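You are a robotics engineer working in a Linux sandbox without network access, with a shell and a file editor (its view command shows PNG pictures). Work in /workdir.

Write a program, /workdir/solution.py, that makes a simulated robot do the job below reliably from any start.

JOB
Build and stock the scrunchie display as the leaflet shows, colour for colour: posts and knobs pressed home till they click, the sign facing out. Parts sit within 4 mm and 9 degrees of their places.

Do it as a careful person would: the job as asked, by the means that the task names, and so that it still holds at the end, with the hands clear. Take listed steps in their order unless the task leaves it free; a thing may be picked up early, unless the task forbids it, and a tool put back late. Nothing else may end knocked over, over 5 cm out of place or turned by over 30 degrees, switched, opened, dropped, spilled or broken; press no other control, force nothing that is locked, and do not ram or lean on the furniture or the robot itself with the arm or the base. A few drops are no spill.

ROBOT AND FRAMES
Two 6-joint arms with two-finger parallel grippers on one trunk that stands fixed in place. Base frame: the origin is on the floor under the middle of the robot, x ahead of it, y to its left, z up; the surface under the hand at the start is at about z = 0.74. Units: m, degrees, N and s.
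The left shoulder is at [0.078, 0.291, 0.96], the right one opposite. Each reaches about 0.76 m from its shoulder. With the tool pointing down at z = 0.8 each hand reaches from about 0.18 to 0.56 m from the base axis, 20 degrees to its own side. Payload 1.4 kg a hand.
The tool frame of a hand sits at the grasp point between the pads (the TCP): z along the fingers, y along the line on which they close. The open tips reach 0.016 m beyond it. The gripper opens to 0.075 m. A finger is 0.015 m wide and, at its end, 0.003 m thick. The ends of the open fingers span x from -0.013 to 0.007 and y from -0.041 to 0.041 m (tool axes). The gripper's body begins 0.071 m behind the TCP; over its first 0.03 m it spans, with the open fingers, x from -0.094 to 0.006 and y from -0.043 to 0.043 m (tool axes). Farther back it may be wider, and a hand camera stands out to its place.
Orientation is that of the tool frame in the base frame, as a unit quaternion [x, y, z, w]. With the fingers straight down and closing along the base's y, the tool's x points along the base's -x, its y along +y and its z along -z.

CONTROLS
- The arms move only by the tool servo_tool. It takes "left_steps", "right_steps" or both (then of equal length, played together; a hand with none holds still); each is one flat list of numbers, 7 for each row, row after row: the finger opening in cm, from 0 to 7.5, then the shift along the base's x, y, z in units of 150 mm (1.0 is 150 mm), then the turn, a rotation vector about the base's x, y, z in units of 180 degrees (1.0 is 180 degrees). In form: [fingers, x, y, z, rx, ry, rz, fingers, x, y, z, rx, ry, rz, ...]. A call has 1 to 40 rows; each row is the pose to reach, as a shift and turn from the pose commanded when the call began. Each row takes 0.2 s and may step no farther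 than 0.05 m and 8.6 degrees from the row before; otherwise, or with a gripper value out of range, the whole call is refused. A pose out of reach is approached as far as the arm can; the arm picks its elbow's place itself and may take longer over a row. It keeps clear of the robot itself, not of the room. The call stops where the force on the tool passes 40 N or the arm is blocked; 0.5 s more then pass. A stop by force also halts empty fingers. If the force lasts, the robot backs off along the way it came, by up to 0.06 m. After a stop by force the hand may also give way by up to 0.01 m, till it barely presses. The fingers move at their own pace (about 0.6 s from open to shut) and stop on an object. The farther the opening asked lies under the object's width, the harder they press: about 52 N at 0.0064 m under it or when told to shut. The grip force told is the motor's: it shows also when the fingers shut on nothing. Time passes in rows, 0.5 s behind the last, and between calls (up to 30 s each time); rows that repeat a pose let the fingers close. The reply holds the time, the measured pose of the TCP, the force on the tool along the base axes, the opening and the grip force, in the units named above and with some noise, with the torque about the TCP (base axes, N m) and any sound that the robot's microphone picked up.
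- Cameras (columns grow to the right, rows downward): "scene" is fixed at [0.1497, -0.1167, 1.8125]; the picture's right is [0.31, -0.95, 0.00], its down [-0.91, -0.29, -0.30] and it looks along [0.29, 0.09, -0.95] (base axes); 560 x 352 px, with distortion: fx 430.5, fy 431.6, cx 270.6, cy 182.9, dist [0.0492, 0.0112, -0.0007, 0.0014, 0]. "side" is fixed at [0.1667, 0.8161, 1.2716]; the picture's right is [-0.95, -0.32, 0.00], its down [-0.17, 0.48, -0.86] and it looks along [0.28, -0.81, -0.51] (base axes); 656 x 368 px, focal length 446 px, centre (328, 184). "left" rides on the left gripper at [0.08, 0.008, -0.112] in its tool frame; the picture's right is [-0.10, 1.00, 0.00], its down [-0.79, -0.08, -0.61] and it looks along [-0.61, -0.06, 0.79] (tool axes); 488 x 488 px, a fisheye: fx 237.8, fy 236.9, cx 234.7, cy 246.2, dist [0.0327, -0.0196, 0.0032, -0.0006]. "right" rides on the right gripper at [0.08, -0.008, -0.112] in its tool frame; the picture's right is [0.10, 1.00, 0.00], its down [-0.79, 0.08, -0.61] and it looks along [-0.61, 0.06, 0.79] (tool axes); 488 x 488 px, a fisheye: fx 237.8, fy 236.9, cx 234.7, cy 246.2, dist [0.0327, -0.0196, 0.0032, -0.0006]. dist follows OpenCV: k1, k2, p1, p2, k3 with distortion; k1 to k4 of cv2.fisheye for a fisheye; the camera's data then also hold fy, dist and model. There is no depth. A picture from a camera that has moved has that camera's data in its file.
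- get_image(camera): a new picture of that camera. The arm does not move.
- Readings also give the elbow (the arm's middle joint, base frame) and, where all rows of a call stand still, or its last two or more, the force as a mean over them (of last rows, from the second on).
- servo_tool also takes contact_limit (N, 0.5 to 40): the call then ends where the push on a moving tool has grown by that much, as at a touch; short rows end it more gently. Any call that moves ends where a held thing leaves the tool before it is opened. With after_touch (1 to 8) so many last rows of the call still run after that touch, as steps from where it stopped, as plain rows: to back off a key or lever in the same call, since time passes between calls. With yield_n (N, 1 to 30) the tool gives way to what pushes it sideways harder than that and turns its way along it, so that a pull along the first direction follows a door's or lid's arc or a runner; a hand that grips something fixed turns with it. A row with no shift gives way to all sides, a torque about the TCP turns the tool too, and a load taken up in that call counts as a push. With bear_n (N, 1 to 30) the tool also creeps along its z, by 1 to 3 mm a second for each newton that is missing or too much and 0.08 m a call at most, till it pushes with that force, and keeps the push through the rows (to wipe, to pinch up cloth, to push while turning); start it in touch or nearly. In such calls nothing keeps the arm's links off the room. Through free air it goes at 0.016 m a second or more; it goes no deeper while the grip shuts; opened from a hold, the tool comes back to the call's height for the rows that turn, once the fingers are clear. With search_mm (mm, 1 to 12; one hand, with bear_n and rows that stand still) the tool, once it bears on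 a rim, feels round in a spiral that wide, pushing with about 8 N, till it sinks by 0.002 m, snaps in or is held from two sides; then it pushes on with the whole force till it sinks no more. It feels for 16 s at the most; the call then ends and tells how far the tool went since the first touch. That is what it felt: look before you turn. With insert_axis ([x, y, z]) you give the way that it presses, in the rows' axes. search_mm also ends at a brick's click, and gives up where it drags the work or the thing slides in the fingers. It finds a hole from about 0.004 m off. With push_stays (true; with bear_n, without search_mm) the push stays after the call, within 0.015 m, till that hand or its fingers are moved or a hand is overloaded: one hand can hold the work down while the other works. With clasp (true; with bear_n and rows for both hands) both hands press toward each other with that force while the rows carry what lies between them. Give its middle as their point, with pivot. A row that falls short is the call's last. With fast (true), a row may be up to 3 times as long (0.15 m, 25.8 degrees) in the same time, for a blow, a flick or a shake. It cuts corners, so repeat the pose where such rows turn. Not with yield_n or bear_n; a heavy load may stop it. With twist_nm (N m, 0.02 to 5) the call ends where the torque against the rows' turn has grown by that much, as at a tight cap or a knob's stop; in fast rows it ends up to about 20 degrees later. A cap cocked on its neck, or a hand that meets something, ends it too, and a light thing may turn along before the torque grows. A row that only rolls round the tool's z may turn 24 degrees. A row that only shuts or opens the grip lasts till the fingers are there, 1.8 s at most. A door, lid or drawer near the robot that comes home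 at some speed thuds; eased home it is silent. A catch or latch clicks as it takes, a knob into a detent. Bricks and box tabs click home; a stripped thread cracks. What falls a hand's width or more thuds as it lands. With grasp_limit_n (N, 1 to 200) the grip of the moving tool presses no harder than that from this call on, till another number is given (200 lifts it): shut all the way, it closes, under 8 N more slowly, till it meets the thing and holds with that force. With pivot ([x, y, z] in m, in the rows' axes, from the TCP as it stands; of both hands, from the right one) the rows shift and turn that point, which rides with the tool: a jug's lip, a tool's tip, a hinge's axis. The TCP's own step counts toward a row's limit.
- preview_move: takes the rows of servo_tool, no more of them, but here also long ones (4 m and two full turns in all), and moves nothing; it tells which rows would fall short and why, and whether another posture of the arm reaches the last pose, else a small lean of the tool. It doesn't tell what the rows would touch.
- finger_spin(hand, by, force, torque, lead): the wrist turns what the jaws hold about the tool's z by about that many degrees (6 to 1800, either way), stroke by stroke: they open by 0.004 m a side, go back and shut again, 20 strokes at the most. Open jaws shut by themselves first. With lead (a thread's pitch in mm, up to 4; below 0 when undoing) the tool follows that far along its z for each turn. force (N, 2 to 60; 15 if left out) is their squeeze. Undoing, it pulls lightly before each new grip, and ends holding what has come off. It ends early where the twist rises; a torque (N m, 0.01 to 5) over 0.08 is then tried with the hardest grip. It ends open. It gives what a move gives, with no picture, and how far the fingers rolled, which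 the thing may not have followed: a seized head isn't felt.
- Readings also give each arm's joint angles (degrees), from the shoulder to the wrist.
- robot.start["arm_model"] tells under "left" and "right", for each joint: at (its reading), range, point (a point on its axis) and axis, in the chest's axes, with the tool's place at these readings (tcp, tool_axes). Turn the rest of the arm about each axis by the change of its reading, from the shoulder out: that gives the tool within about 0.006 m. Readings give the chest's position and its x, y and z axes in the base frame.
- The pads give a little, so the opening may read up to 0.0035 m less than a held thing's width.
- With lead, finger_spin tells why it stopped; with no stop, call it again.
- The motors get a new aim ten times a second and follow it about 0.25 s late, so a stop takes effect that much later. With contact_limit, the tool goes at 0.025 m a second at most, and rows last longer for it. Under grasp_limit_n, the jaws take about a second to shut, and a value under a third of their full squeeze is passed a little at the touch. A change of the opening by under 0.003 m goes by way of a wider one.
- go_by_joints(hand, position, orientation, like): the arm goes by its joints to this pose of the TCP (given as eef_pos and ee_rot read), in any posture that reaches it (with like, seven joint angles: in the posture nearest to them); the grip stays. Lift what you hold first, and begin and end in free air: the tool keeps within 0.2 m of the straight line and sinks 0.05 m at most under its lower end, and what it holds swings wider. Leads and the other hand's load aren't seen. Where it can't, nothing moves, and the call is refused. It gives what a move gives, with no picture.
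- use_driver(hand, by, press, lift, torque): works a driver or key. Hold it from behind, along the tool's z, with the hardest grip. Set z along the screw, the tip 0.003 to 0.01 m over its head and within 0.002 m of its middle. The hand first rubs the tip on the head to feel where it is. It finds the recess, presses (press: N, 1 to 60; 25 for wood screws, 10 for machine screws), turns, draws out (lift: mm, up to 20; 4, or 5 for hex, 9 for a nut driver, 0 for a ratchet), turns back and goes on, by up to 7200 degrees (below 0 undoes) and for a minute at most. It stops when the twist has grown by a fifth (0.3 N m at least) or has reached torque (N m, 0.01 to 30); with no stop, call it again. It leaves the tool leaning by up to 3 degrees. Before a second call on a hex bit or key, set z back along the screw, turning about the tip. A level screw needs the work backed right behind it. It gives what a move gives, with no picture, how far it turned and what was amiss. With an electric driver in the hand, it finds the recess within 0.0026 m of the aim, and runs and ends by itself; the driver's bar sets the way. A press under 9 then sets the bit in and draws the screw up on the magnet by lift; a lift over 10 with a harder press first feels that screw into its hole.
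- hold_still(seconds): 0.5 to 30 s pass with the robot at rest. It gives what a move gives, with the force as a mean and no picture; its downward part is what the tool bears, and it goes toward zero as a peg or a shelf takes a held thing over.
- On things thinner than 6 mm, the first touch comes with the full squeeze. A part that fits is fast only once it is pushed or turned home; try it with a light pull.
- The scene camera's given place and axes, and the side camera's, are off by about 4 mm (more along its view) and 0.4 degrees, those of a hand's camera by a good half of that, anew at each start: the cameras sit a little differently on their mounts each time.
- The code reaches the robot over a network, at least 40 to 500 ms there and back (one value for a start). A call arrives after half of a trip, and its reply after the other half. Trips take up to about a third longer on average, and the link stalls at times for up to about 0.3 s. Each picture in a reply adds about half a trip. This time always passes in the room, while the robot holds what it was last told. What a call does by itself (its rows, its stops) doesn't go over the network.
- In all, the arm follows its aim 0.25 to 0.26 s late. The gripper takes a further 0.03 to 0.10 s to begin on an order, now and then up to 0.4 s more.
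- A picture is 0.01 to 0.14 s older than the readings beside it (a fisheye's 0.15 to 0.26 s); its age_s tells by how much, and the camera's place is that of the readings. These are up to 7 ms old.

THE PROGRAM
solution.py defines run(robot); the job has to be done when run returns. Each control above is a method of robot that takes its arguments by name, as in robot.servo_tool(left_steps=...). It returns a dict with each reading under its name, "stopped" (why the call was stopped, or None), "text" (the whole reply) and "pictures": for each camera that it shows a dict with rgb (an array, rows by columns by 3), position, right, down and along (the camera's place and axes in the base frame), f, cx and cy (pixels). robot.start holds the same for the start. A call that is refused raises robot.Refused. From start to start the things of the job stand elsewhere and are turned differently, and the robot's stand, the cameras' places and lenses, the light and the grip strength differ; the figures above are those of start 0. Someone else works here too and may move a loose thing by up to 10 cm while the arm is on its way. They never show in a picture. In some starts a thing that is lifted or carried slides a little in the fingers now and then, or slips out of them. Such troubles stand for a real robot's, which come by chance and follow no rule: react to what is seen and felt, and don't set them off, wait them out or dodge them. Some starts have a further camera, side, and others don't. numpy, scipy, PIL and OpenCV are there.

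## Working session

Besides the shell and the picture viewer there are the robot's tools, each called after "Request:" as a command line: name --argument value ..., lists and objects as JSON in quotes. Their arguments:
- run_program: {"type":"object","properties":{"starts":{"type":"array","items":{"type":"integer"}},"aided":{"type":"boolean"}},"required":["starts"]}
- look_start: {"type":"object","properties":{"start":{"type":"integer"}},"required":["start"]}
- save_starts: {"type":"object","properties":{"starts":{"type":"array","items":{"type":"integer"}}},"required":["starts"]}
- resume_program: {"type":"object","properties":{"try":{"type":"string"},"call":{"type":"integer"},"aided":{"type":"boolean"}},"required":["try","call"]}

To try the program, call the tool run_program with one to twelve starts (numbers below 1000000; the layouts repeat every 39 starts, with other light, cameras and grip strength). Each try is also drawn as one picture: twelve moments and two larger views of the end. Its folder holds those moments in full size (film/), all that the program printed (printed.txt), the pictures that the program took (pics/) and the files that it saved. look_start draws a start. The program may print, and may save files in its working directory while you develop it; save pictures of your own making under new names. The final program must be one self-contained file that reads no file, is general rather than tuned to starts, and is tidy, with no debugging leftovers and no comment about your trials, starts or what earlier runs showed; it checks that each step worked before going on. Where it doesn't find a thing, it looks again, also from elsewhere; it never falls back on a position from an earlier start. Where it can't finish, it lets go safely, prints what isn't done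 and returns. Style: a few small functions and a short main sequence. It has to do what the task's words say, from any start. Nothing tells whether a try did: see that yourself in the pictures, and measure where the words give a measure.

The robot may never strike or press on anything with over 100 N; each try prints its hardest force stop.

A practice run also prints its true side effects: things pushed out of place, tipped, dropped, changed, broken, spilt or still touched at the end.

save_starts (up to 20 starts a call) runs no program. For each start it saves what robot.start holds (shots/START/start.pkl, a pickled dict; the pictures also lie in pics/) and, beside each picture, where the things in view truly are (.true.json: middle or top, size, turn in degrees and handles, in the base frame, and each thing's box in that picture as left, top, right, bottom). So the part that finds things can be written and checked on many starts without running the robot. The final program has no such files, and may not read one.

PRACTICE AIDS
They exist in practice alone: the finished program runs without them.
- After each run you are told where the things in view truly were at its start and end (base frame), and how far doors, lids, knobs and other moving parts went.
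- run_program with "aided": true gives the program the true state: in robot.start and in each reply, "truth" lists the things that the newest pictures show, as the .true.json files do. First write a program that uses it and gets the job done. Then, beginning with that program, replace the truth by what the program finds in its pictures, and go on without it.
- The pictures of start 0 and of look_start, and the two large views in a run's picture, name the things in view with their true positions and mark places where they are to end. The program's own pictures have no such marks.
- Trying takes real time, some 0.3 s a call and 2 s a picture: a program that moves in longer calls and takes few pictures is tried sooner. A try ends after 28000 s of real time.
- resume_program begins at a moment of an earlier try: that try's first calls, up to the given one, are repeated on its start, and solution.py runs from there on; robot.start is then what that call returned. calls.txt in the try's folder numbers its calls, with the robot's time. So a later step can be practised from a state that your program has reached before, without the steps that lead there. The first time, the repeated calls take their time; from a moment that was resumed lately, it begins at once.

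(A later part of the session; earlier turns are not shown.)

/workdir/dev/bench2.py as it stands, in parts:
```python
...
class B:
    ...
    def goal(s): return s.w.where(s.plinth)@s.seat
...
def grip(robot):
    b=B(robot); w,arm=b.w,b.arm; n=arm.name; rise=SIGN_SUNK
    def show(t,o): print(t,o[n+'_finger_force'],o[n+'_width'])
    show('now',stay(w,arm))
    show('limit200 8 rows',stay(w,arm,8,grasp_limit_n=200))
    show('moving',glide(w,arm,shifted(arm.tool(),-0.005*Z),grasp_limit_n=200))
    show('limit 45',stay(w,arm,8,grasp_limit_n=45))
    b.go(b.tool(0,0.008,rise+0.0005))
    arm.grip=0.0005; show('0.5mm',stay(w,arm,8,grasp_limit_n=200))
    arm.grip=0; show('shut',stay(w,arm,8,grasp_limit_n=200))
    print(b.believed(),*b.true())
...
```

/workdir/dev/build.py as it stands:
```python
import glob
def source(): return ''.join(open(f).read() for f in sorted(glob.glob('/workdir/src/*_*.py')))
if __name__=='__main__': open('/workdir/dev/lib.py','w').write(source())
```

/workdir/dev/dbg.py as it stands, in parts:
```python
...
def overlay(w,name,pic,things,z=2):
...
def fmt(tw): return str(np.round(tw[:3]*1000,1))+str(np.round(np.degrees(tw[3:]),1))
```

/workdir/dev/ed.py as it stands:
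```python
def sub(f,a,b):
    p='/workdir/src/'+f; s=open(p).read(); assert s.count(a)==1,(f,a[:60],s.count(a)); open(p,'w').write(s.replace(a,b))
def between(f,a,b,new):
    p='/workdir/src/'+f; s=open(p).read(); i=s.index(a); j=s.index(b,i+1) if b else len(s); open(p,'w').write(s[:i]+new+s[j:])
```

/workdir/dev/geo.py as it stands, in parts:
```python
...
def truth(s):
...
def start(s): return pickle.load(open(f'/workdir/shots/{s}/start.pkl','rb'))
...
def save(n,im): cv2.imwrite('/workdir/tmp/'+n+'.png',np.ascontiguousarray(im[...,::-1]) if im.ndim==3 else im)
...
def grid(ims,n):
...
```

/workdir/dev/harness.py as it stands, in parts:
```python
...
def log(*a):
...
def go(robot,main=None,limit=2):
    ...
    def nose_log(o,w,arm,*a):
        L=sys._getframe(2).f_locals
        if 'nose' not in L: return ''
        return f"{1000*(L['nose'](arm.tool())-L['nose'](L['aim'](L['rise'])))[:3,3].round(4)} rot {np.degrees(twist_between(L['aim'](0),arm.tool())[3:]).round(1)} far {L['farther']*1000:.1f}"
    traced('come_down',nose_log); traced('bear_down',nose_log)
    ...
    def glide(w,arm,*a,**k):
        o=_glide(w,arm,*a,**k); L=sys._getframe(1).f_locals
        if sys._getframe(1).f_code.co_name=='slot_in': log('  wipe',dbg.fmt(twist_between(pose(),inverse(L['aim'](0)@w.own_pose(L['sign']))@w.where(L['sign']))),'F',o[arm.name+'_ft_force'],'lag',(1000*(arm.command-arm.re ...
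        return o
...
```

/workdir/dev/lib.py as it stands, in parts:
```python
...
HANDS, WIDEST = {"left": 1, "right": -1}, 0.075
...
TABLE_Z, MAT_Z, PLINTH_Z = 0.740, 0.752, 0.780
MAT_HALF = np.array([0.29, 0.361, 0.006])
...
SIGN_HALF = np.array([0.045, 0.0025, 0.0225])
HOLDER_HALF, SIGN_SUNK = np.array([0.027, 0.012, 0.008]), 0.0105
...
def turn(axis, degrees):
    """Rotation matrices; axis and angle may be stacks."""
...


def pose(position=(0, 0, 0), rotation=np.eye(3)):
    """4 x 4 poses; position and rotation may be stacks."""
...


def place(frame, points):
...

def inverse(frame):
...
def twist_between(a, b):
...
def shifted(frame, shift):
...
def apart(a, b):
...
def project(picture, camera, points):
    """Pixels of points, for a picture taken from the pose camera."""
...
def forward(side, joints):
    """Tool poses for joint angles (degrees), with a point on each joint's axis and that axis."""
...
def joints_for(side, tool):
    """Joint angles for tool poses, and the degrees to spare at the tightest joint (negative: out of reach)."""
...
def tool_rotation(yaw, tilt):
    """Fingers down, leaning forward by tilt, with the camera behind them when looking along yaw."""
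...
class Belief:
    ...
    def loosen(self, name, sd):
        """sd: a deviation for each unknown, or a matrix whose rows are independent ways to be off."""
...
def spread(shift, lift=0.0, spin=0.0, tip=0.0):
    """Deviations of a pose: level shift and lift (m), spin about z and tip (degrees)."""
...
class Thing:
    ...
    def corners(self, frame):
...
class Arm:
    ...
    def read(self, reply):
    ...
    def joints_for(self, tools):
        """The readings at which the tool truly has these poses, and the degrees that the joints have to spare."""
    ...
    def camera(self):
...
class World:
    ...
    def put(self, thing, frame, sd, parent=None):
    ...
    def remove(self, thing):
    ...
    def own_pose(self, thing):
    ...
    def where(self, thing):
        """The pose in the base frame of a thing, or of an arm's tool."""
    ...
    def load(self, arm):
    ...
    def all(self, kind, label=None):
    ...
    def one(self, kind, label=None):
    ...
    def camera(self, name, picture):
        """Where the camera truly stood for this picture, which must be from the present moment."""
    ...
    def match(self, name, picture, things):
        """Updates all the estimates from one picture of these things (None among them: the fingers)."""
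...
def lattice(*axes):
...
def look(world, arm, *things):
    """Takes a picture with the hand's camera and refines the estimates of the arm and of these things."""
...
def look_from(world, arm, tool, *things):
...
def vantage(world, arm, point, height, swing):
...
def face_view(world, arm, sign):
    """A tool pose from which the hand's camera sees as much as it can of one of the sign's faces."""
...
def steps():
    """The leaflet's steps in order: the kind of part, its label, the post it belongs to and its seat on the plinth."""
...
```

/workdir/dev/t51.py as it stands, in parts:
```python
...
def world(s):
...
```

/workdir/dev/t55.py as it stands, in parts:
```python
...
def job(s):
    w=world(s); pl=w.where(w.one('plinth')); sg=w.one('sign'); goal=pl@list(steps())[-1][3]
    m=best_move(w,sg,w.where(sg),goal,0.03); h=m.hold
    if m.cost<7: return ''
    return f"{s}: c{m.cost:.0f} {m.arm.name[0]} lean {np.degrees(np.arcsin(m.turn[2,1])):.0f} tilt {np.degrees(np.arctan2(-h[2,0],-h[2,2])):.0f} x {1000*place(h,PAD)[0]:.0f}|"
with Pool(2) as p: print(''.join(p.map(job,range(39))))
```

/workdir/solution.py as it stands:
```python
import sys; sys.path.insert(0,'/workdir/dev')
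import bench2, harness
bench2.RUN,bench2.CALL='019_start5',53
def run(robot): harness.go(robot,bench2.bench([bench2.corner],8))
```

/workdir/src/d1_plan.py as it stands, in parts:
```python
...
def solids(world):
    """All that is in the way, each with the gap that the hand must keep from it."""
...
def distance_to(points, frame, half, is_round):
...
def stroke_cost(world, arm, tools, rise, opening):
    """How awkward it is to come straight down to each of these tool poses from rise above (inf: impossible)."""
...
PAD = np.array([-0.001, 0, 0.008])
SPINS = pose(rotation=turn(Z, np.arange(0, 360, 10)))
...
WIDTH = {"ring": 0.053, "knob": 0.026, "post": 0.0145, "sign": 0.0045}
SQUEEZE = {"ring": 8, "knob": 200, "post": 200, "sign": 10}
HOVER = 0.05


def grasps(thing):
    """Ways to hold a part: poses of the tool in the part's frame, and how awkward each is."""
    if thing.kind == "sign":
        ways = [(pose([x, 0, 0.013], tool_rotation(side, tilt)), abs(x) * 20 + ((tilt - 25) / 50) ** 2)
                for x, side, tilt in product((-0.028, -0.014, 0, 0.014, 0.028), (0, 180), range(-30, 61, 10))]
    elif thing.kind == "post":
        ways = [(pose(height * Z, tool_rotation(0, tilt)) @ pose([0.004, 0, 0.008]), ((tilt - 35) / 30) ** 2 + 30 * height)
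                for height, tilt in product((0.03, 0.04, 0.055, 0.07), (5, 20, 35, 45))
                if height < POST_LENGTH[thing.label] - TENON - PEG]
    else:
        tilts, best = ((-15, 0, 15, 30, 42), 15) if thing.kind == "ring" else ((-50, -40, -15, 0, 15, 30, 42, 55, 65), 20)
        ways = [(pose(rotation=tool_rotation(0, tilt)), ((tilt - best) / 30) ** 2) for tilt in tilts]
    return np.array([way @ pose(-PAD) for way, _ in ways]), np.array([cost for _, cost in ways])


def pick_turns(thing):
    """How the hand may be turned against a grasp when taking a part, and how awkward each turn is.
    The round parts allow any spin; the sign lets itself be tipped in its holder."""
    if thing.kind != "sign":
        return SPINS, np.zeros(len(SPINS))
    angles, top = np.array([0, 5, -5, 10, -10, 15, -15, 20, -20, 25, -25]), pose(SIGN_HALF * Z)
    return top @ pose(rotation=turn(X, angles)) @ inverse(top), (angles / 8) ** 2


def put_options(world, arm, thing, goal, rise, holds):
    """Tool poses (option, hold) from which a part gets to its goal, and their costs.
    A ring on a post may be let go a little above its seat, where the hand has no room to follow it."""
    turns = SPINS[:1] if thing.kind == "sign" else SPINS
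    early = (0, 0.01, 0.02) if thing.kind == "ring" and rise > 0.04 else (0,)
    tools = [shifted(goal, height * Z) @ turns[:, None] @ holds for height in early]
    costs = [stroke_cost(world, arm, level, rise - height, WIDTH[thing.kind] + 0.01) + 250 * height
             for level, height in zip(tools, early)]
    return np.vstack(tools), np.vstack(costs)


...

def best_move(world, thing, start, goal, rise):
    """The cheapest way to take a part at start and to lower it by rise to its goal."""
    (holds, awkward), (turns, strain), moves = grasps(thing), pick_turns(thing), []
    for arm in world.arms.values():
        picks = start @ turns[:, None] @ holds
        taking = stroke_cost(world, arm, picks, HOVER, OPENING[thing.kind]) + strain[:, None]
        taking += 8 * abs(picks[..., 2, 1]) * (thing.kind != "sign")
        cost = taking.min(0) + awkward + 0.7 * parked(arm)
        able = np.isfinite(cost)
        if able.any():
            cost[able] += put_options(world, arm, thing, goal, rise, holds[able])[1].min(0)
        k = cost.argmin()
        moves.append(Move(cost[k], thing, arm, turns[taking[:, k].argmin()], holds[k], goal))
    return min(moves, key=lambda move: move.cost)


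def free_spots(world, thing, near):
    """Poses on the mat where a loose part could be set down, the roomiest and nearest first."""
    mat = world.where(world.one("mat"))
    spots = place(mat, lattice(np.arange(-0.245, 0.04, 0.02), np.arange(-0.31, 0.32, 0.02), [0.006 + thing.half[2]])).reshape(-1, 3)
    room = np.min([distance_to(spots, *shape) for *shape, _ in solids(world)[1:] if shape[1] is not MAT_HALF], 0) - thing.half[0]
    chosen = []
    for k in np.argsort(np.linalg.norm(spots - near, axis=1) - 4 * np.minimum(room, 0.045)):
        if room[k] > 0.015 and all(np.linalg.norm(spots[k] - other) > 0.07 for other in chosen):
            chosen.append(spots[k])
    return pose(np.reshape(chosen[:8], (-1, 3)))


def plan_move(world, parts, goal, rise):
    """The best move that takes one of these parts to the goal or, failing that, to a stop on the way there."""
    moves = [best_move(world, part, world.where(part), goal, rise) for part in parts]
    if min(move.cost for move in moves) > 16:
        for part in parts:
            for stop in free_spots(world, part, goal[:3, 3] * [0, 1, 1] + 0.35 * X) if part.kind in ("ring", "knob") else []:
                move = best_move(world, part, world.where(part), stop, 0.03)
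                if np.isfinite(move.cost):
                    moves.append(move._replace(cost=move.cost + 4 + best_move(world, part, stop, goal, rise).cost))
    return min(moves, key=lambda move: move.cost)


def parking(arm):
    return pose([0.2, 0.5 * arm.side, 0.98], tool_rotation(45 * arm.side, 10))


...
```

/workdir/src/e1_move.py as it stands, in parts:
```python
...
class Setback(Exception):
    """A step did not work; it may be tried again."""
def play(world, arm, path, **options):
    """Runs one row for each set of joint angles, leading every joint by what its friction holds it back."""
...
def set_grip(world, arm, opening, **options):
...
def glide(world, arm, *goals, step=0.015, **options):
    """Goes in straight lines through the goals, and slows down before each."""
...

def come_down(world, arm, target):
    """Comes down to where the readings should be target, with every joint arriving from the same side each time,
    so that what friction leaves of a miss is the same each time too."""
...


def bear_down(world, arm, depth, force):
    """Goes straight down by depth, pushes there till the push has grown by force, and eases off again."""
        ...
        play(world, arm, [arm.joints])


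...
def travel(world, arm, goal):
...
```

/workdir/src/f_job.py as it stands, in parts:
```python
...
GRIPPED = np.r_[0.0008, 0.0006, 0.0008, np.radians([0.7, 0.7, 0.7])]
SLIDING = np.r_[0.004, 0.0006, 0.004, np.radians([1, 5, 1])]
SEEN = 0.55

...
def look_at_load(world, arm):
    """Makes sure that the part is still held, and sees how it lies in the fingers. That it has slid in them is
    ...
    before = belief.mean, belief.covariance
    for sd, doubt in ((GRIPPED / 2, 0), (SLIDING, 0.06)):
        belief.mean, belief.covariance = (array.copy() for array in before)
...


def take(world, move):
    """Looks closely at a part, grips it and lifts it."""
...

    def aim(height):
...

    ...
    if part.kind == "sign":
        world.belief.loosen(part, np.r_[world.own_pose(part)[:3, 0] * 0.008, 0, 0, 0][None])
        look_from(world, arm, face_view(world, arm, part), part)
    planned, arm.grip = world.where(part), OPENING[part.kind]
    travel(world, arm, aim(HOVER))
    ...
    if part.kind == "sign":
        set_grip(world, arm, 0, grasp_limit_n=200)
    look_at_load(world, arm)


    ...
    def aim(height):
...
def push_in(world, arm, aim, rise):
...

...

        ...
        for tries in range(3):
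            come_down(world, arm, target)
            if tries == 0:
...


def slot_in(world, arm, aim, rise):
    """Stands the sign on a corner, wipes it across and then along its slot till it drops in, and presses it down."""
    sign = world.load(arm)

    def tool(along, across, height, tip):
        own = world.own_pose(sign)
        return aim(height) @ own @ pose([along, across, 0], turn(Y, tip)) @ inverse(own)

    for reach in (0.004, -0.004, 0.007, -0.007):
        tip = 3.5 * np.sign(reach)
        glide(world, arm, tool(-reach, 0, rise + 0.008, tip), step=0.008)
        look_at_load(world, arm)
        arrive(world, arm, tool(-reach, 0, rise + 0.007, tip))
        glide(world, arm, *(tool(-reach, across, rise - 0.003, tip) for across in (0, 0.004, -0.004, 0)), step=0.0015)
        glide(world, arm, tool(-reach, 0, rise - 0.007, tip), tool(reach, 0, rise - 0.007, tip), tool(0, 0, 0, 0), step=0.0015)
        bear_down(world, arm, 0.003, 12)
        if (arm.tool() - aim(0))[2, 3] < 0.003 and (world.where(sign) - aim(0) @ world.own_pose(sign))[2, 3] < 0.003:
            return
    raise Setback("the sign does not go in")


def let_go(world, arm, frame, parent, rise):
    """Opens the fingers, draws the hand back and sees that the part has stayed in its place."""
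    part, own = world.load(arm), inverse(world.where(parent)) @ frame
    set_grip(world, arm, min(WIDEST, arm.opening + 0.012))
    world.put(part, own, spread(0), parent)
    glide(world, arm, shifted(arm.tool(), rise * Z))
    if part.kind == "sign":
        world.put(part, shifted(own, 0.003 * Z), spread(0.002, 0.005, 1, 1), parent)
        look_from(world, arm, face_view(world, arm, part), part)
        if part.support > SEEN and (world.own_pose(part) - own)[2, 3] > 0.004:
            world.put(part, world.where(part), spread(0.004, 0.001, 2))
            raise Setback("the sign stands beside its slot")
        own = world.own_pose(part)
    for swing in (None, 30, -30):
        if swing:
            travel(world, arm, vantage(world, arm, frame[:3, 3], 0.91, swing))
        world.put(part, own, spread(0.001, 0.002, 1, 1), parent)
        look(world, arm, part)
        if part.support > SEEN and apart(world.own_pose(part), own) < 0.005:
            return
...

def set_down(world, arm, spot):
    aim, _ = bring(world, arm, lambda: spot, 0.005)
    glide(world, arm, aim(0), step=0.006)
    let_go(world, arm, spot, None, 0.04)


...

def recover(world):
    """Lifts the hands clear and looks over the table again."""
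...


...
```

```bash
cd /workdir/dev; export OMP_NUM_THREADS=1 OPENBLAS_NUM_THREADS=1; python - <<'E'
from ed import *
between('d1_plan.py','def pick_turns','def put_options','''def pick_turns(thing):
    """How the hand may be turned against a grasp when taking a part, and how awkward each turn is.
    The round parts allow any spin; the sign lets itself be tipped a little in its holder."""
    if thing.kind != "sign":
        return SPINS, np.zeros(len(SPINS))
    angles, top = np.array([0, 5, -5, 10, -10, 15, -15] if thing.parent else [0]), pose(SIGN_HALF * Z)
    return top @ pose(rotation=turn(X, angles)) @ inverse(top), (angles / 8) ** 2


''')
sub('d1_plan.py','''def best_move(world, thing, start, goal, rise):
    """The cheapest way to take a part at start and to lower it by rise to its goal."""
    (holds, awkward), (turns, strain), moves = grasps(thing), pick_turns(thing), []
''','''def best_move(world, thing, start, goal, rise):
    """The cheapest way to take a part at start and to lower it by rise to its goal."""
    (holds, awkward), (turns, strain), moves = grasps(thing), pick_turns(thing, start), []
''')
sub('d1_plan.py','def pick_turns(thing):','def pick_turns(thing, start):')
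sub('d1_plan.py','[0, 5, -5, 10, -10, 15, -15] if thing.parent else [0]','[0, 5, -5, 10, -10, 15, -15] if start[2, 3] > MAT_Z + SIGN_HALF[2] + 0.002 else [0]')
sub('d1_plan.py','''    return pose(np.reshape(chosen[:8], (-1, 3)))
''','''    if thing.kind == "sign":
        return [pose(spot, turn(Z, yaw)) for spot in chosen[:3] for yaw in range(0, 360, 30)]
    return [pose(spot) for spot in chosen[:8]]
''')
sub('d1_plan.py','if part.kind in ("ring", "knob") else []:','if part.kind != "post" else []:')
E
python build.py; cat > t56.py <<'E'
from t51 import *
import time
def desc(m):
    h=m.hold; return f"c{m.cost:.0f} {m.arm.name[0]} lean {np.degrees(np.arcsin(m.turn[2,1])):.0f} tilt {np.degrees(np.arctan2(-h[2,0],-h[2,2])):.0f} x {1000*place(h,PAD)[0]:.0f}"
def job(s):
    w=world(s); pl=w.where(w.one('plinth')); sg=w.one('sign'); goal=pl@list(steps())[-1][3]; out=f'{s}:'; t0=time.time()
    m=plan_move(w,[sg],goal,0.03)
    if m.goal is not goal:
        out+=f" RELAY {desc(m)} to {m.goal[:2,3].round(2)} {np.degrees(np.arctan2(m.goal[1,0],m.goal[0,0])):.0f} t{time.time()-t0:.0f}"; w.put(sg,m.goal,spread(0)); m=plan_move(w,[sg],goal,0.03); out+=' '+desc(m)
    x=place(m.hold,PAD)[0]; c=[]
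    for e in (1,-1):
        k=pose(SIGN_HALF*[e,0,-1]); c.append(float(stroke_cost(w,m.arm,goal@k@pose([-e*0.006,0,0.003],turn(Y,7*e))@inverse(k)@m.hold,0.012,0.015)))
    near=min(c) if abs(x)<0.005 else c[int(x<0)]
    return out+f" x{1000*x:.0f} {np.round(c,1)}" if near>3 or 'RELAY' in out else ''
with Pool(2) as p: print('\n'.join(filter(None,p.map(job,range(39)))))
E
python t56.py
```

```text
0: x28 [inf 0.7]
2: RELAY c7 r lean 0 tilt 50 x 0 to [ 0.3  -0.02] -90 t16 c3 r lean 0 tilt -10 x -28 x-28 [1.3 1.3]
3: x28 [inf 0.9]
9: RELAY c10 r lean 10 tilt 50 x 0 to [0.35 0.2 ] -150 t8 c2 l lean 0 tilt 0 x -28 x-28 [1.  0.5]
14: RELAY c8 r lean 5 tilt -10 x 0 to [ 0.3  -0.06] 60 t15 c2 r lean 0 tilt 40 x -28 x-28 [0.2 1. ]
19: x-28 [2.3 3.9]
25: x0 [ 4. inf]
29: x-28 [inf inf]
35: RELAY c7 r lean 0 tilt -10 x 0 to [0.27 0.06] 90 t18 c2 r lean 0 tilt 40 x -28 x-28 [0.2 1. ]
38: x-28 [3.2 inf]
```

```bash
cd /workdir/dev; export OMP_NUM_THREADS=1 OPENBLAS_NUM_THREADS=1; python - <<'E'
from ed import *
sub('d1_plan.py','product((-0.028, -0.014, 0, 0.014, 0.028), (0, 180)','product((-0.028, -0.016, -0.005, 0.005, 0.016, 0.028), (0, 180)')
sub('d1_plan.py','HOVER = 0.05\n','HOVER, TIP = 0.05, 7\n')
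between('d1_plan.py','def put_options','Move = ','''def low_corner(holds):
    """The sign goes into its slot with the lower corner first that is nearer to the fingers.
    For each hold: a frame at that corner, whose x points off the sign's end."""
    ends = np.sign(place(holds, [PAD])[..., 0, 0])
    return pose(rotation=turn(Z, 90 - 90 * ends)) @ pose(SIGN_HALF * [1, 0, -1])


def put_options(world, arm, thing, goal, rise, holds):
    """Tool poses (option, hold) from which a part gets to its goal, and their costs.
    A ring on a post may be let go a little above its seat, where the hand has no room to follow it."""
    turns = SPINS[:1] if thing.kind == "sign" else SPINS
    early = (0, 0.01, 0.02) if thing.kind == "ring" and rise > 0.04 else (0,)
    tools = [shifted(goal, height * Z) @ turns[:, None] @ holds for height in early]
    costs = [stroke_cost(world, arm, level, rise - height, WIDTH[thing.kind] + 0.01) + 250 * height
             for level, height in zip(tools, early)]
    if thing.kind == "sign" and rise > 0.03:
        corner = low_corner(holds)
        tipped = goal @ corner @ pose(0.003 * Z, turn(Y, TIP)) @ inverse(corner) @ holds
        costs = np.maximum(costs[0], stroke_cost(world, arm, tipped, 0.012, WIDTH["sign"]))
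    return np.vstack(tools), np.vstack(costs)


''')
between('d1_plan.py','def free_spots','def parking','''def free_spots(world, thing, near):
    """Places on the mat where a part could be set down, the roomiest and nearest first."""
    mat = world.where(world.one("mat"))
    spots = place(mat, lattice(np.arange(-0.245, 0.04, 0.02), np.arange(-0.31, 0.32, 0.02), [0.006 + thing.half[2]])).reshape(-1, 3)
    room = np.min([distance_to(spots, *shape) for *shape, _ in solids(world)[1:] if shape[1] is not MAT_HALF], 0) - thing.half[0]
    chosen = []
    for k in np.argsort(np.linalg.norm(spots - near, axis=1) - 4 * np.minimum(room, 0.045)):
        if room[k] > 0.015 and all(np.linalg.norm(spots[k] - other) > 0.07 for other in chosen):
            chosen.append(spots[k])
    return chosen[:10]


def plan_move(world, parts, goal, rise):
    """The best move that takes one of these parts to the goal or, where that is awkward, to a stop on the way there."""
    moves = [best_move(world, part, world.where(part), goal, rise) for part in parts]
    for part in [part for part in parts if part.kind != "post"]:
        for spot in free_spots(world, part, goal[:3, 3] * [0, 1, 1] + 0.35 * X):
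            if min(move.cost for move in moves) < 16:
                break
            for stop in pose(spot, turn(Z, np.arange(0, 360, 30 if part.kind == "sign" else 360))):
                move = best_move(world, part, world.where(part), stop, 0.025)
                if np.isfinite(move.cost):
                    moves.append(move._replace(cost=move.cost + 4 + best_move(world, part, stop, goal, rise).cost))
    return min(moves, key=lambda move: move.cost)


''')
E
python build.py; sed -i 's/plan_move(w,\[sg\],goal,0.03)/plan_move(w,[sg],goal,0.0305)/g; s/^    x=place(m.hold.*/    return out+" "+desc(m) if m.cost>8 or "RELAY" in out else ""/' t56.py; python t56.py
```

```text
2: RELAY c8 r lean 0 tilt 50 x -5 to [ 0.3  -0.02] -90 t6 c3 r lean 0 tilt -10 x -28 c3 r lean 0 tilt -10 x -28
9: RELAY c10 r lean 10 tilt 50 x 5 to [0.35 0.2 ] -150 t2 c2 l lean 0 tilt 0 x -28 c2 l lean 0 tilt 0 x -28
11: c8 r lean 10 tilt 30 x 28
14: RELAY c8 r lean 5 tilt -10 x -5 to [0.34 0.  ] 60 t6 c2 r lean 0 tilt 40 x -28 c2 r lean 0 tilt 40 x -28
17: c8 r lean 10 tilt 30 x 28
18: c8 r lean 5 tilt 20 x -16
22: c9 r lean 15 tilt 30 x 28
24: c8 r lean 10 tilt 30 x 28
25: c12 r lean 15 tilt 30 x 28
29: cinf l lean 0 tilt -30 x -28
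30: c9 r lean 15 tilt 30 x 28
35: RELAY c7 r lean 0 tilt -10 x 5 to [0.27 0.06] 90 t9 c2 r lean 0 tilt 40 x -28 c2 r lean 0 tilt 40 x -28
37: c9 r lean 15 tilt 30 x 28
38: RELAY c7 r lean 0 tilt -10 x 5 to [0.25 0.03] 90 t8 c2 r lean 0 tilt 40 x -28 c2 r lean 0 tilt 40 x -28
```

```bash
cd /workdir/dev; export OMP_NUM_THREADS=1 OPENBLAS_NUM_THREADS=1; cat > t57.py <<'E'
from t51 import *
w=world(29); pl=w.where(w.one('plinth')); sg=w.one('sign'); goal=pl@list(steps())[-1][3]
f=lambda c:''.join('.' if not np.isfinite(v) else str(min(9,int(v))) for v in c)
tl=range(-30,71,5); arm=w.arms['left']
for x in (-0.036,-0.028,-0.016,-0.005,0.005,0.016,0.028,0.036):
    H=np.array([pose([x,0,0.013],tool_rotation(180,t))@pose(-PAD) for t in tl])
    print(x,f(stroke_cost(w,arm,goal@H,0.03,0.0145)),f(put_options(w,arm,sg,goal,0.0305,H)[1][0]),arm.joints_for(goal@H)[1].round(0)[::2])
print(np.round(free_spots(w,sg,np.array([.35,.2,.79])),2).tolist())
E
python t57.py
```

```text
-0.036 .......01............ ........1............ [-66. -43. -20.   3.  20.  29.  37.  44.  49.  44.  24.]
-0.028 ......21............. ..................... [-62. -40. -17.   8.  22.  31.  38.  45.  50.  42.  23.]
-0.016 ......4........557... ...............557... [-57. -35. -12.  13.  24.  33.  40.  46.  48.  39.  21.]
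-0.005 ............5445..... ............5445..... [-52. -30.  -8.  16.  27.  35.  42.  48.  45.  36.  19.]
0.005 ..........54335...... ..........5433....... [-47. -26.   1.  19.  29.  36.  43.  49.  42.  34.  17.]
0.016 .........54334....... .........5433........ [-43. -22.   7.  22.  31.  38.  45.  50.  40.  31.  15.]
0.028 .........3322........ .........3322........ [-38. -17.  12.  25.  33.  40.  46.  47.  37.  28.  13.]
0.036 ........43222........ ........43222........ [-35. -15.  14.  26.  34.  41.  47.  45.  35.  27.  12.]
[[0.4, 0.33, 0.77], [0.4, 0.03, 0.77], [0.48, 0.33, 0.77], [0.44, 0.39, 0.77], [0.48, 0.03, 0.77], [0.44, -0.03, 0.77], [0.56, 0.33, 0.77], [0.52, 0.39, 0.77], [0.56, 0.03, 0.77], [0.52, -0.03, 0.77]]
```

```bash
cd /workdir/dev; export OMP_NUM_THREADS=1 OPENBLAS_NUM_THREADS=1; cat > t57.py <<'E'
from t51 import *
w=world(29); pl=w.where(w.one('plinth')); sg=w.one('sign'); goal=pl@list(steps())[-1][3]
f=lambda c:''.join('.' if not np.isfinite(v) else str(min(9,int(v))) for v in c)
tl=range(-70,81,10); top=pose(SIGN_HALF*Z)
for arm in w.arms.values():
 for side in (0,180):
  for lean in (-30,-25,-20,-15,-10,10,15,20,25,30):
    T=top@pose(rotation=turn(X,lean))@inverse(top)
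    H=np.array([[pose([x,0,0.013],tool_rotation(side,t))@pose(-PAD) for t in tl] for x in (-0.036,-0.028,0,0.028,0.036)]); P=w.where(sg)@T@H
    c=stroke_cost(w,arm,P,HOVER,0.03); sp=arm.joints_for(P)[1]
    if sp.max()>-3: print(arm.name,side,lean,*[f(r) for r in c],sp.max().round(0))
E
python t57.py; python - <<'E'
import cv2
im=cv2.imread('/workdir/shots/29/pics/000_scene.png'); cv2.imwrite('/workdir/tmp/a.png',cv2.resize(im,None,fx=2,fy=2,interpolation=cv2.INTER_CUBIC))
E
```

```text
left 0 25 ................ ................ ................ ................ ................ 1.0
left 0 30 ................ ................ ................ ................ ................ 9.0
left 180 30 ................ ................ ................ ................ ................ 2.0
right 0 25 ................ ................ ................ ................ ................ 6.0
right 0 30 ................ ................ ................ ................ ................ 13.0
right 180 20 ................ ................ ................ ................ ................ -0.0
right 180 25 ................ .............6.. ............56.. ...........445.. ...........435.. 10.0
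right 180 30 ................ ................ ................ ................ ................ 16.0
```

View /workdir/tmp/a.png

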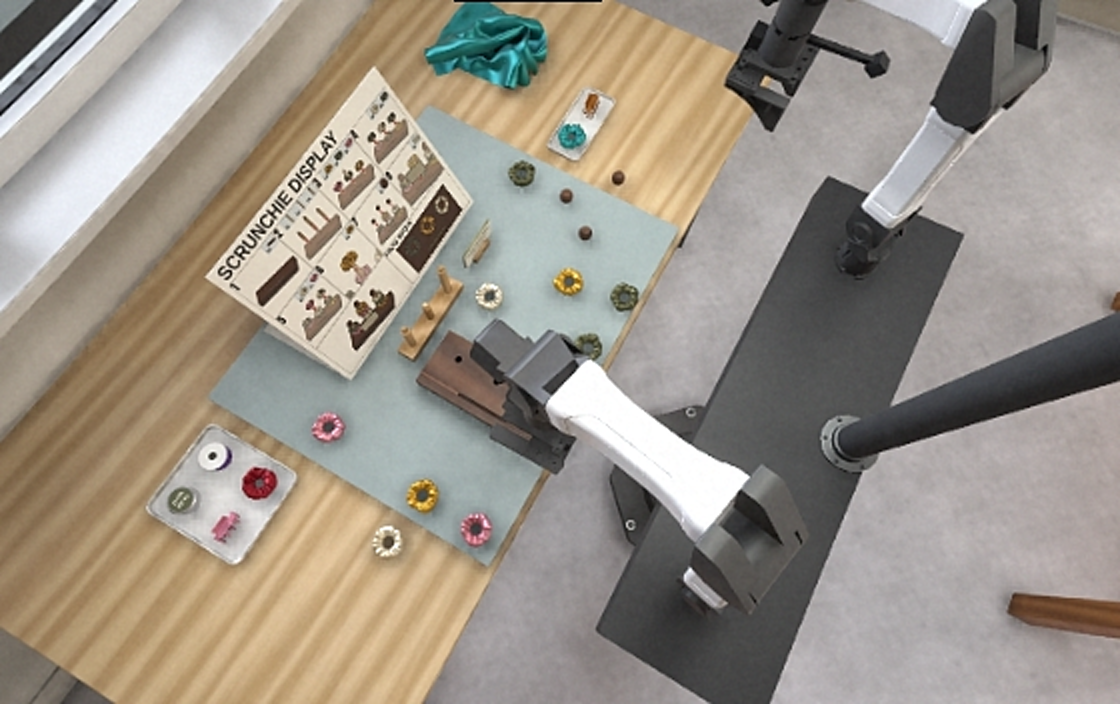

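```bash
cd /workdir/dev; export OMP_NUM_THREADS=1 OPENBLAS_NUM_THREADS=1; python - <<'E'
from ed import *
between('d1_plan.py','    angles, top = np.array([0, 5','def low_corner','''    in_holder = start[2, 3] > MAT_Z + SIGN_HALF[2] + 0.002 and not thing.fitted
    angles, top = np.arange(-25, 26, 5) if in_holder else np.zeros(1), pose(SIGN_HALF * Z)
    return top @ pose(rotation=turn(X, angles)) @ inverse(top), (angles / 7) ** 2


''')
between('e1_move.py','def come_down','def bear_down','''def come_down(world, arm, target, height):
    """Comes down by height to where the readings should be target, with every joint arriving from the same side
    each time, so that what friction leaves of a miss is the same each time too."""
    path = joints_for(arm.side, pose(np.arange(height, -0.001, -0.0025)[:, None] * Z) @ target)[0]
    aside = path[0] + np.where(path[0] - path[-1] < -0.001, -0.5, 0.5)
    play(world, arm, [(arm.joints + path[0]) / 2, path[0], aside, aside, *path, path[-1]])


''')
sub('f_job.py','come_down(world, arm, target)','come_down(world, arm, target, 0.01)')
between('f_job.py','def slot_in','def set_down','''def slot_in(world, arm, aim, rise):
    """Feels for the slot with a corner of the tipped sign, draws that corner to the slot's end and lowers the rest.
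    Where the slot is not found, the sign is stood in front of it, to be gripped anew."""
    sign = world.load(arm)
    corner = low_corner(inverse(world.own_pose(sign))[None])[0]

    def tool(along, across, height, tip):
        own = world.own_pose(sign) @ corner
        return aim(0) @ own @ pose([along, across, height], turn(Y, tip)) @ inverse(own)

    def corner_place():
        return (inverse(aim(0) @ world.own_pose(sign) @ corner) @ world.where(sign) @ corner)[:3, 3]

    glide(world, arm, tool(-0.007, 0, rise + 0.006, TIP), step=0.008)
    look_at_load(world, arm)
    target = forward(arm.side, arm.joints_for(tool(-0.007, 0, rise - 0.006, TIP))[0])[0]
    for next_across in np.array([0, 0, 1, -1, 0, 1, -1, 2, -2, 2, -2, 3, -3, 3, -3, 4, -4, 5, -5, 0]) * 0.0005:
        come_down(world, arm, target, 0.015)
        _, across, height = corner_place()
        if height < rise - 0.0042:
            return glide(world, arm, tool(-0.006, across, 0.003, TIP), tool(0.006, across, 0.003, TIP),
                         tool(0.005, across, 0, 0), tool(0.002, across, -0.004, 0), step=0.002)
        target = shifted(target, 0.8 * (next_across - across) * (world.where(sign) @ corner)[:3, 1] * [1, 1, 0])
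    front = -0.01 * corner[1, 1]
    glide(world, arm, tool(0, 0, rise + 0.006, TIP), tool(0, front, rise + 0.006, 0), tool(0, front, rise - 0.004, 0), step=0.003)


def let_go(world, arm, frame, parent, rise):
    """Opens the fingers, draws the hand back and sees that the part has stayed in its place."""
    part, own = world.load(arm), inverse(world.where(parent)) @ frame
    world.put(part, inverse(world.where(parent)) @ world.where(part), spread(0), parent)
    set_grip(world, arm, min(WIDEST, arm.opening + 0.012))
    glide(world, arm, shifted(arm.tool(), rise * Z))
    if part.kind == "sign":
        look_at_sign(world, arm, STANDING)
        if np.max((part.corners(world.own_pose(part)) - part.corners(own))[:, 2]) > 0.005:
            world.put(part, world.where(part), spread(0.001, 0.001, 0.5, 0.5))
            raise Setback("the sign is not down in its place")
        return
    for swing in (None, 30, -30):
        if swing:
            travel(world, arm, vantage(world, arm, frame[:3, 3], 0.91, swing))
        world.put(part, own, spread(0.001, 0.002, 1, 1), parent)
        look(world, arm, part)
        if part.support > SEEN and apart(world.own_pose(part), own) < 0.005:
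            return
    world.remove(part)
    raise Setback(f"the {part.kind} has not stayed in its place")


''')
sub('f_job.py','''        world.belief.loosen(part, np.r_[world.own_pose(part)[:3, 0] * 0.008, 0, 0, 0][None])
        look_from(world, arm, face_view(world, arm, part), part)
''','''        look_at_sign(world, arm, np.r_[0.008, np.zeros(5)])
''')
sub('f_job.py','grasp_limit_n=200)','grasp_limit_n=45)')
sub('f_job.py','SEEN = 0.55','STANDING = np.r_[0.004, 0.001, 0.005, np.radians([1, 4, 0.5])]\nSEEN = 0.55')
sub('f_job.py','def take(world','''def look_at_sign(world, arm, sd):
    """Looks at the face of the standing sign, which may be off by sd in its own axes."""
    sign = world.one("sign")
    world.belief.loosen(sign, np.diag(sd) @ np.kron(np.eye(2), world.own_pose(sign)[:3, :3].T))
    look_from(world, arm, face_view(world, arm, sign), sign)


def take(world''')
sub('f_job.py','for sd, doubt in ((GRIPPED / 2, 0), (SLIDING, 0.06)):','for sd, doubt in ((GRIPPED / 2, 0), (SLIDING, 0.06))[:1 if part.kind == "sign" else 2]:')
sub('d1_plan.py','in_holder = start[2, 3] > MAT_Z + SIGN_HALF[2] + 0.002 and not thing.fitted','in_holder = thing.parent and start[2, 3] > MAT_Z + SIGN_HALF[2] + 0.001')
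E
python build.py; cat dbg.py | sed -n 1,60p; ls ../runs/019_start5/snap ../runs/019_start3/snap | tr '\n' ' '; grep -n "PRINT\|sig " ../runs/019_start[35]/trace.txt | cut -c1-170 | tail -20
```

```text
from lib import *
import geo, pickle, glob, json
def from_truth(w,T,noise=0.0,rng=np.random.default_rng(0)):
    g=lambda n:[t for t in T if t['name']==n]
    sp=np.array(g('short post')[0]['centre']); u=unit((sp-g('name sign')[0]['centre'])*[1,1,0]); R=np.array([[u[1],-u[0],0],u,Z]).T
    nz=lambda:rng.normal(size=3)*[noise,noise,0]
    mat=w.add('mat',pose(sp*[1,1,0]+R@[-0.025,-0.039,0.746]+nz(),R),spread(max(noise,0.001),0,0.5))
    t=g('display plinth')[0]; w.add('plinth',pose(t['centre']+nz(),turn(Z,t['yaw'])),spread(max(noise,0.001),0,1.5))
    rack=w.add('rack',w.where(mat)@RACK_ON_MAT,spread(max(noise,0.001),0,1.5))
    for x,l in zip(RACK_SEATS,('medium','short','tall')): w.add('post',pose([x,0,0.01]),spread(0.001),l,rack)
    w.add('sign',SIGN_BY_RACK,spread(0.002,0,1),None,rack); w.add('holder',shifted(SIGN_BY_RACK,-0.018*Z),spread(0),None,rack)
    for t in T:
        c=np.array(t['centre'])+nz(); n=t['name']; s=spread(max(noise,0.001))
        if 'scrunchie' in n: w.add('ring',resting_pose(w,'ring',c),s,n.split()[0])
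        if n=='post knob': w.add('knob',resting_pose(w,'knob',c),s)
def overlay(w,name,pic,things,z=2):
    im=cv2.resize(pic['rgb'],None,fx=z,fy=z,interpolation=cv2.INTER_CUBIC)
    for t,mask in zip(things,w.masks(name,pic,things)):
        px,n,cues,floor,_=w.edge_terms(name,pic,t); d,s,clear=find_edges(pic,mask,px,n,cues,4)
        ok=(s*np.exp(-0.5*(d/floor[:,None])**2)).sum(1)>0.15
        for u,o,c in zip(px,ok,clear):
            if abs(u).max()<2000: cv2.circle(im,(int((u[0]+.5)*z*8-4),int((u[1]+.5)*z*8-4)),9,(0,255,0) if o else (255,0,0) if c else (0,0,255),-1,cv2.LINE_AA,3)
    return im
def fmt(tw): return str(np.round(tw[:3]*1000,1))+str(np.round(np.degrees(tw[3:]),1))
../runs/019_start3/snap: 004_scene.pkl 007_left.pkl 010_left.pkl 013_left.pkl 016_left.pkl 021_right.pkl 024_right.pkl 027_right.pkl 030_right.pkl 037_right.pkl 040_right.pkl 043_right.pkl 049_right.pkl 053_right.pkl 056_right.pkl 065_right.pkl 073_right.pkl 080_right.pkl 096_right.pkl 099_right.pkl 106_right.pkl 115_right.pkl 124_right.pkl  ../runs/019_start5/snap: 004_scene.pkl 007_left.pkl 010_left.pkl 013_left.pkl 016_left.pkl 021_right.pkl 024_right.pkl 027_right.pkl 030_right.pkl 037_right.pkl 040_right.pkl 043_right.pkl 050_right.pkl 053_right.pkl 056_right.pkl 062_right.pkl 073_right.pkl 075_right.pkl ../runs/019_start3/trace.txt:77:106     right  sig 0.86/0.5 [ 0.1 -0.3 -0.1][-0.1 -0.1  0. ] err [0.1 2.1 5. ] tilt 4/2
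../runs/019_start3/trace.txt:78:106     right  sig 0.85/0.5 [ 0.1 -0.6 -0.1][-0.9 -0.4  0. ] err [0.2 1.8 4.9] tilt 4/2
../runs/019_start3/trace.txt:85:115     right  sig 0.84/0.5 [-0.1 -0.2  0. ][-0.1  0.  -0. ] err [0.5 2.2 4.2] tilt 2/2
../runs/019_start3/trace.txt:86:115     right  sig 0.85/0.5 [-0.1 -0.2  0.5][-1.1 -0.2 -0. ] err [0.6 2.1 4.7] tilt 2/3
../runs/019_start3/trace.txt:93:124     right  sig 0.85/0.5 [ 0.1 -0.1 -0. ][-0.  0. -0.] err [0.4 1.7 4. ] tilt 3/3
../runs/019_start3/trace.txt:94:124     right  sig 0.85/0.5 [ 0.2 -0.4 -0.1][-0. -0. -0.] err [0.5 1.5 4. ] tilt 3/3
../runs/019_start3/trace.txt:99:130 PRINT Setback: the sign does not go in
../runs/019_start5/trace.txt:16: 37     right  sig 0.78/1.0 [1.8 0.1 0.8][0.1 0.1 0.1] err [ 6.7 -0.6  0.8] tilt 0/0
../runs/019_start5/trace.txt:18: 40     right  sig 0.83/1.0 [-1.4 -0.1  0.2][ 0.  -0.3  0.1] err [ 5.2 -0.8  0.9] tilt 0/0
../runs/019_start5/trace.txt:21: 43     right  sig 0.75/1.0 [-0.  -0.1 -0.1][-0.1 -0.1  0. ] err [ 5.2 -0.8  0.9] tilt 0/0
../runs/019_start5/trace.txt:25: 50     right  sig 0.82/0.5 [-0.2  0.7  0.5][-0.2  0.1 -0.2] err [ 4.3  0.2 -0.1] tilt 0/0
../runs/019_start5/trace.txt:26: 50     right  sig 0.76/0.5 [-0.2 -2.2 -0.4][-4.  -0.   0.1] err [ 4.3 -2.8 -1. ] tilt 0/4
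../runs/019_start5/trace.txt:28: 53     right  sig 0.85/0.5 [-0.1  0.1  0. ][ 0.2  0.1 -0.5] err [ 5.3  0.8 -1.2] tilt 0/0
../runs/019_start5/trace.txt:29: 53     right  sig 0.86/0.5 [0.  0.2 0.6][ 2.5  0.2 -0.7] err [ 5.4  0.9 -0.6] tilt 0/2
../runs/019_start5/trace.txt:32: 56     right  sig 0.85/0.5 [-0. -0. -0.][ 0.1  0.1 -0.2] err [ 5.   0.9 -0.9] tilt 3/3
../runs/019_start5/trace.txt:33: 56     right  sig 0.86/0.5 [0. 0. 0.][ 1.2  0.2 -0.4] err [ 5.   0.9 -0.9] tilt 3/5
../runs/019_start5/trace.txt:40: 62     right  sig 0.80/0.5 [ 0.2 -0.  -0.1][ 0.3 -0.2  0.3] err [ 4.7 -0.2 -2.3] tilt 2/4
../runs/019_start5/trace.txt:41: 62     right  sig 0.84/0.4 [0.1 1.4 0.2][ 5.6 -0.3  0.1] err [ 4.6  1.2 -2. ] tilt 2/2
../runs/019_start5/trace.txt:47: 73     right  sig 0.74/1.0 [ 1.4 -1.  -2.5][-3.3 -0.6  1.9] err [ 6.3  1.2 -5.5] tilt 7/3
../runs/019_start5/trace.txt:49: 75     right  sig 0.76/1.0 [ 0.2  0.  -0.1][-1.1 -0.5  0.1] err [ 6.6  1.2 -5.6] tilt 7/5
```

```bash
cd /workdir/dev; export OMP_NUM_THREADS=1 OPENBLAS_NUM_THREADS=1; cat > t58.py <<'E'
from dbg import *
from geo import save,grid
seat=list(steps())[-1][3]; ims=[]
for z0,t0,sd in ((0,0,STANDING),(0.003,0,STANDING),(0.005,7,STANDING/3),(0.005,-7,STANDING/3),(0,0,STANDING/3),(0.0105,0,STANDING/3)):
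    w,name,pic,T=pickle.load(open('../runs/019_start5/snap/073_right.pkl','rb')); sg=w.one('sign'); pl=w.one('plinth')
    w.match(name,pic,[None,w.one('mat'),pl,w.one('rack')])
    w.put(sg,seat@pose(z0*Z,turn(Y,t0)),sd,pl); w.match(name,pic,[sg])
    print(z0,t0,round(sg.support,2),fmt(twist_between(seat,w.own_pose(sg))),np.max((sg.corners(w.own_pose(sg))-sg.corners(seat))[:,2]).round(4))
    px=project(pic,w.arms[name].camera(),w.where(sg)[:3,3]).astype(int)*2
    ims.append(overlay(w,name,pic,[sg])[px[1]-150:px[1]+150,px[0]-200:px[0]+200])
save('a',grid(ims,3))
g=[t for t in T if 'name sign' in t['name']][0]; p=[t for t in T if 'plinth' in t['name']][0]; print(1000*place(inverse(pose(p['centre'],turn(Z,p['yaw']))@seat),g['centre']),g['tilt'])
E
python t58.py
```

```text
0 0 0.78 [ 2.2 -0.   1.4][ 0.2 -6.3  0.1] 0.0065
0.003 0 0.78 [ 2.2 -0.1  1.5][ 0.2 -6.3  0.1] 0.0066
0.005 7 0.42 [-0.  -0.   4.6][0.  5.9 0. ] 0.0093
0.005 -7 0.78 [ 2.1 -0.1  1.7][ 0.1 -6.6  0. ] 0.007
0 0 0.75 [1.8 0.1 1.1][ 0.  -5.1  0.1] 0.0052
0.0105 0 0.44 [ 0.7 -0.1  8.7][ 0.1 -1.1  0. ] 0.0096
[2.  0.3 6. ] 7
```

View /workdir/tmp/a.png

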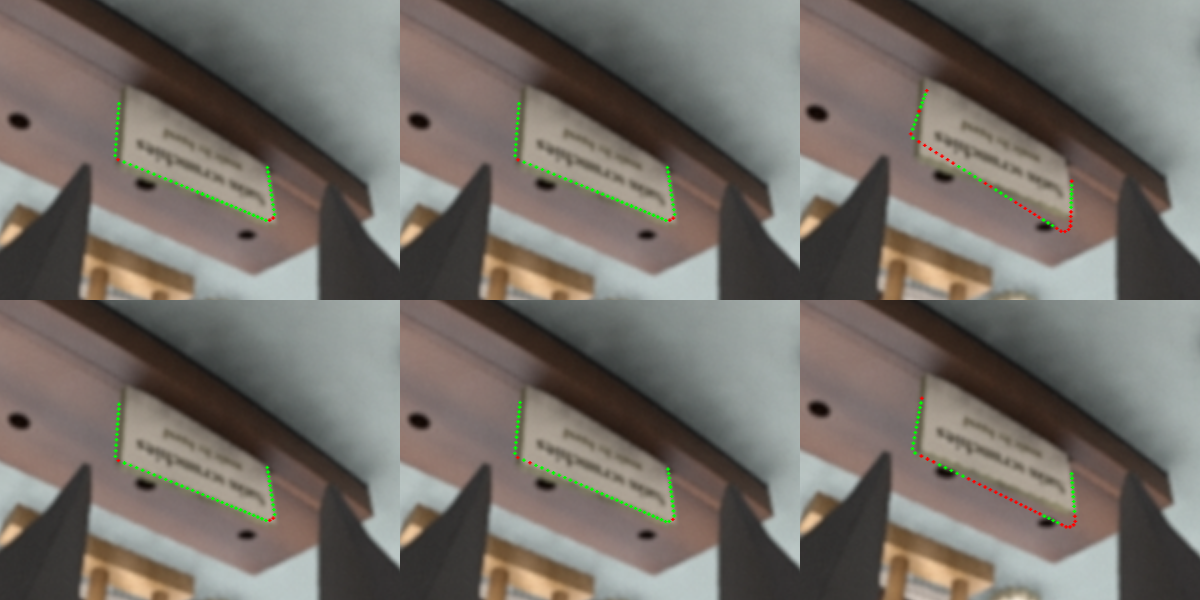

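```bash
cd /workdir/dev; export OMP_NUM_THREADS=1 OPENBLAS_NUM_THREADS=1; python - <<'E'
from ed import *
between('f_job.py','''        look_at_sign(world, arm, STANDING)''','''    for swing in (None''','''        look_at_sign(world, arm, STANDING)
        raised = np.max((part.corners(world.own_pose(part)) - part.corners(own))[:, 2])
        stuck = parent is not None and raised > 0.003
        world.put(part, shifted(world.own_pose(part), (stuck * SIGN_SUNK - raised) * Z), spread(0.001, 0, 0.5), parent)
        if stuck or part.support < 0.4:
            world.put(part, world.where(part), spread(0.001, 0, 0.5))
            raise Setback("the sign is not down in its place")
        return
''')
sub('f_job.py','glide(world, arm, aim(0), step=0.006)\n    let_go','glide(world, arm, aim(-0.002), step=0.005)\n    let_go')
sub('harness.py'.replace('harness.py','f_job.py'),'def recover(world):','def recover(world):')
E
python build.py; python - <<'E'
import geo
for s in range(40):
    for t in geo.truth(s):
        if t['tilt']>3 and 'scrunchie' not in t['name']: print(s,{k:v for k,v in t.items() if k not in('box','size')})
E
ls ../runs/016_start24 ../runs/016_start24/snap ../runs/016_start35/snap ../runs/016_start36/snap | tr '\n' ' '; cat ../runs/016_start24/solution.py
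```

```text
24 {'name': 'post knob', 'centre': [0.633, -0.396, 0.753], 'yaw': 12.0, 'tilt': 98, 'foot_top_z': [0.736, 0.77]}
35 {'name': 'post knob', 'centre': [0.505, -0.353, 0.753], 'yaw': -141.0, 'tilt': 98, 'foot_top_z': [0.736, 0.77]}
36 {'name': 'post knob', 'centre': [0.531, -0.448, 0.753], 'yaw': 142.0, 'tilt': 98, 'foot_top_z': [0.733, 0.773]}
../runs/016_start24: calls.txt film film.png ov pics printed.txt snap solution.py trace.txt  ../runs/016_start24/snap: 004_scene.pkl 007_left.pkl 010_left.pkl 013_left.pkl 016_left.pkl 021_right.pkl 024_right.pkl 027_right.pkl 030_right.pkl 035_right.pkl 038_right.pkl 042_right.pkl 046_right.pkl 050_right.pkl 053_right.pkl  ../runs/016_start35/snap: 004_scene.pkl 007_left.pkl 010_left.pkl 013_left.pkl 016_left.pkl 021_right.pkl 024_right.pkl 027_right.pkl 030_right.pkl 035_right.pkl 038_right.pkl 041_right.pkl 045_right.pkl 049_right.pkl 052_right.pkl  ../runs/016_start36/snap: 004_scene.pkl 007_left.pkl 010_left.pkl 013_left.pkl 016_left.pkl 021_right.pkl 024_right.pkl 027_right.pkl 030_right.pkl 035_right.pkl 038_right.pkl 041_right.pkl 045_right.pkl 049_right.pkl 052_right.pkl import sys; sys.path.insert(0,'/workdir/dev')
import harness, lib
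from harness import *
def main(robot):
    w=World(robot); lib.find_fixtures(w); lib.get_bearings(w)
    t=max([t for t in robot.start['truth'] if 'knob' in t['name']],key=lambda t:t['tilt']); print(t)
    k=min(w.all('knob'),key=lambda k:np.linalg.norm(w.where(k)[:3,3]-t['centre'])); c=w.where(k)[:3,3]; print(c)
    arm=w.arms['left' if c[1]>0 else 'right']
    for h,sw in ((0.83,0),(0.83,60),(0.83,-60),(0.81,110),(0.81,-110),(0.80,0)):
        travel(w,arm,vantage(w,arm,c,h,sw)); w.belief.loosen(k,spread(0.002,0.001)); look(w,arm,k)
    travel(w,arm,pose([0.28,0.2*arm.side,0.83],tool_rotation(-60*arm.side,0)))
    for d in ([-0.15,0,0],[0,0,0],[0.05,0,0],[0.1,0,0]):
        o=robot.servo_tool(**{arm.name+'_steps':sum([[7.5,*(np.array(d)*i/5/0.15),0,0,0] for i in range(1,6)],[])}); print(o[arm.name+'_eef_pos'],o['stopped'],[l for l in o['text'].split('\n') if not re.match('time|left_|right_|chest|truth',l)])
def run(robot): harness.go(robot,main)
```

```bash
cd /workdir; cat > solution.py <<'E'
import sys; sys.path.insert(0,'/workdir/dev')
from signonly import run
E
cd dev; python - <<'E'
s=open('harness.py').read()
s=s.replace("        if 'nose' not in L: return ''\n","        if 'corner_place' in L: return f\"{1000*L['corner_place']().round(4)}\"\n        if 'nose' not in L: return ''\n")
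s=s.replace("log('  wipe',dbg","log('  slot',dbg")
open('harness.py','w').write(s)
E
python -c "import signonly"
```

```text
(no output)
```

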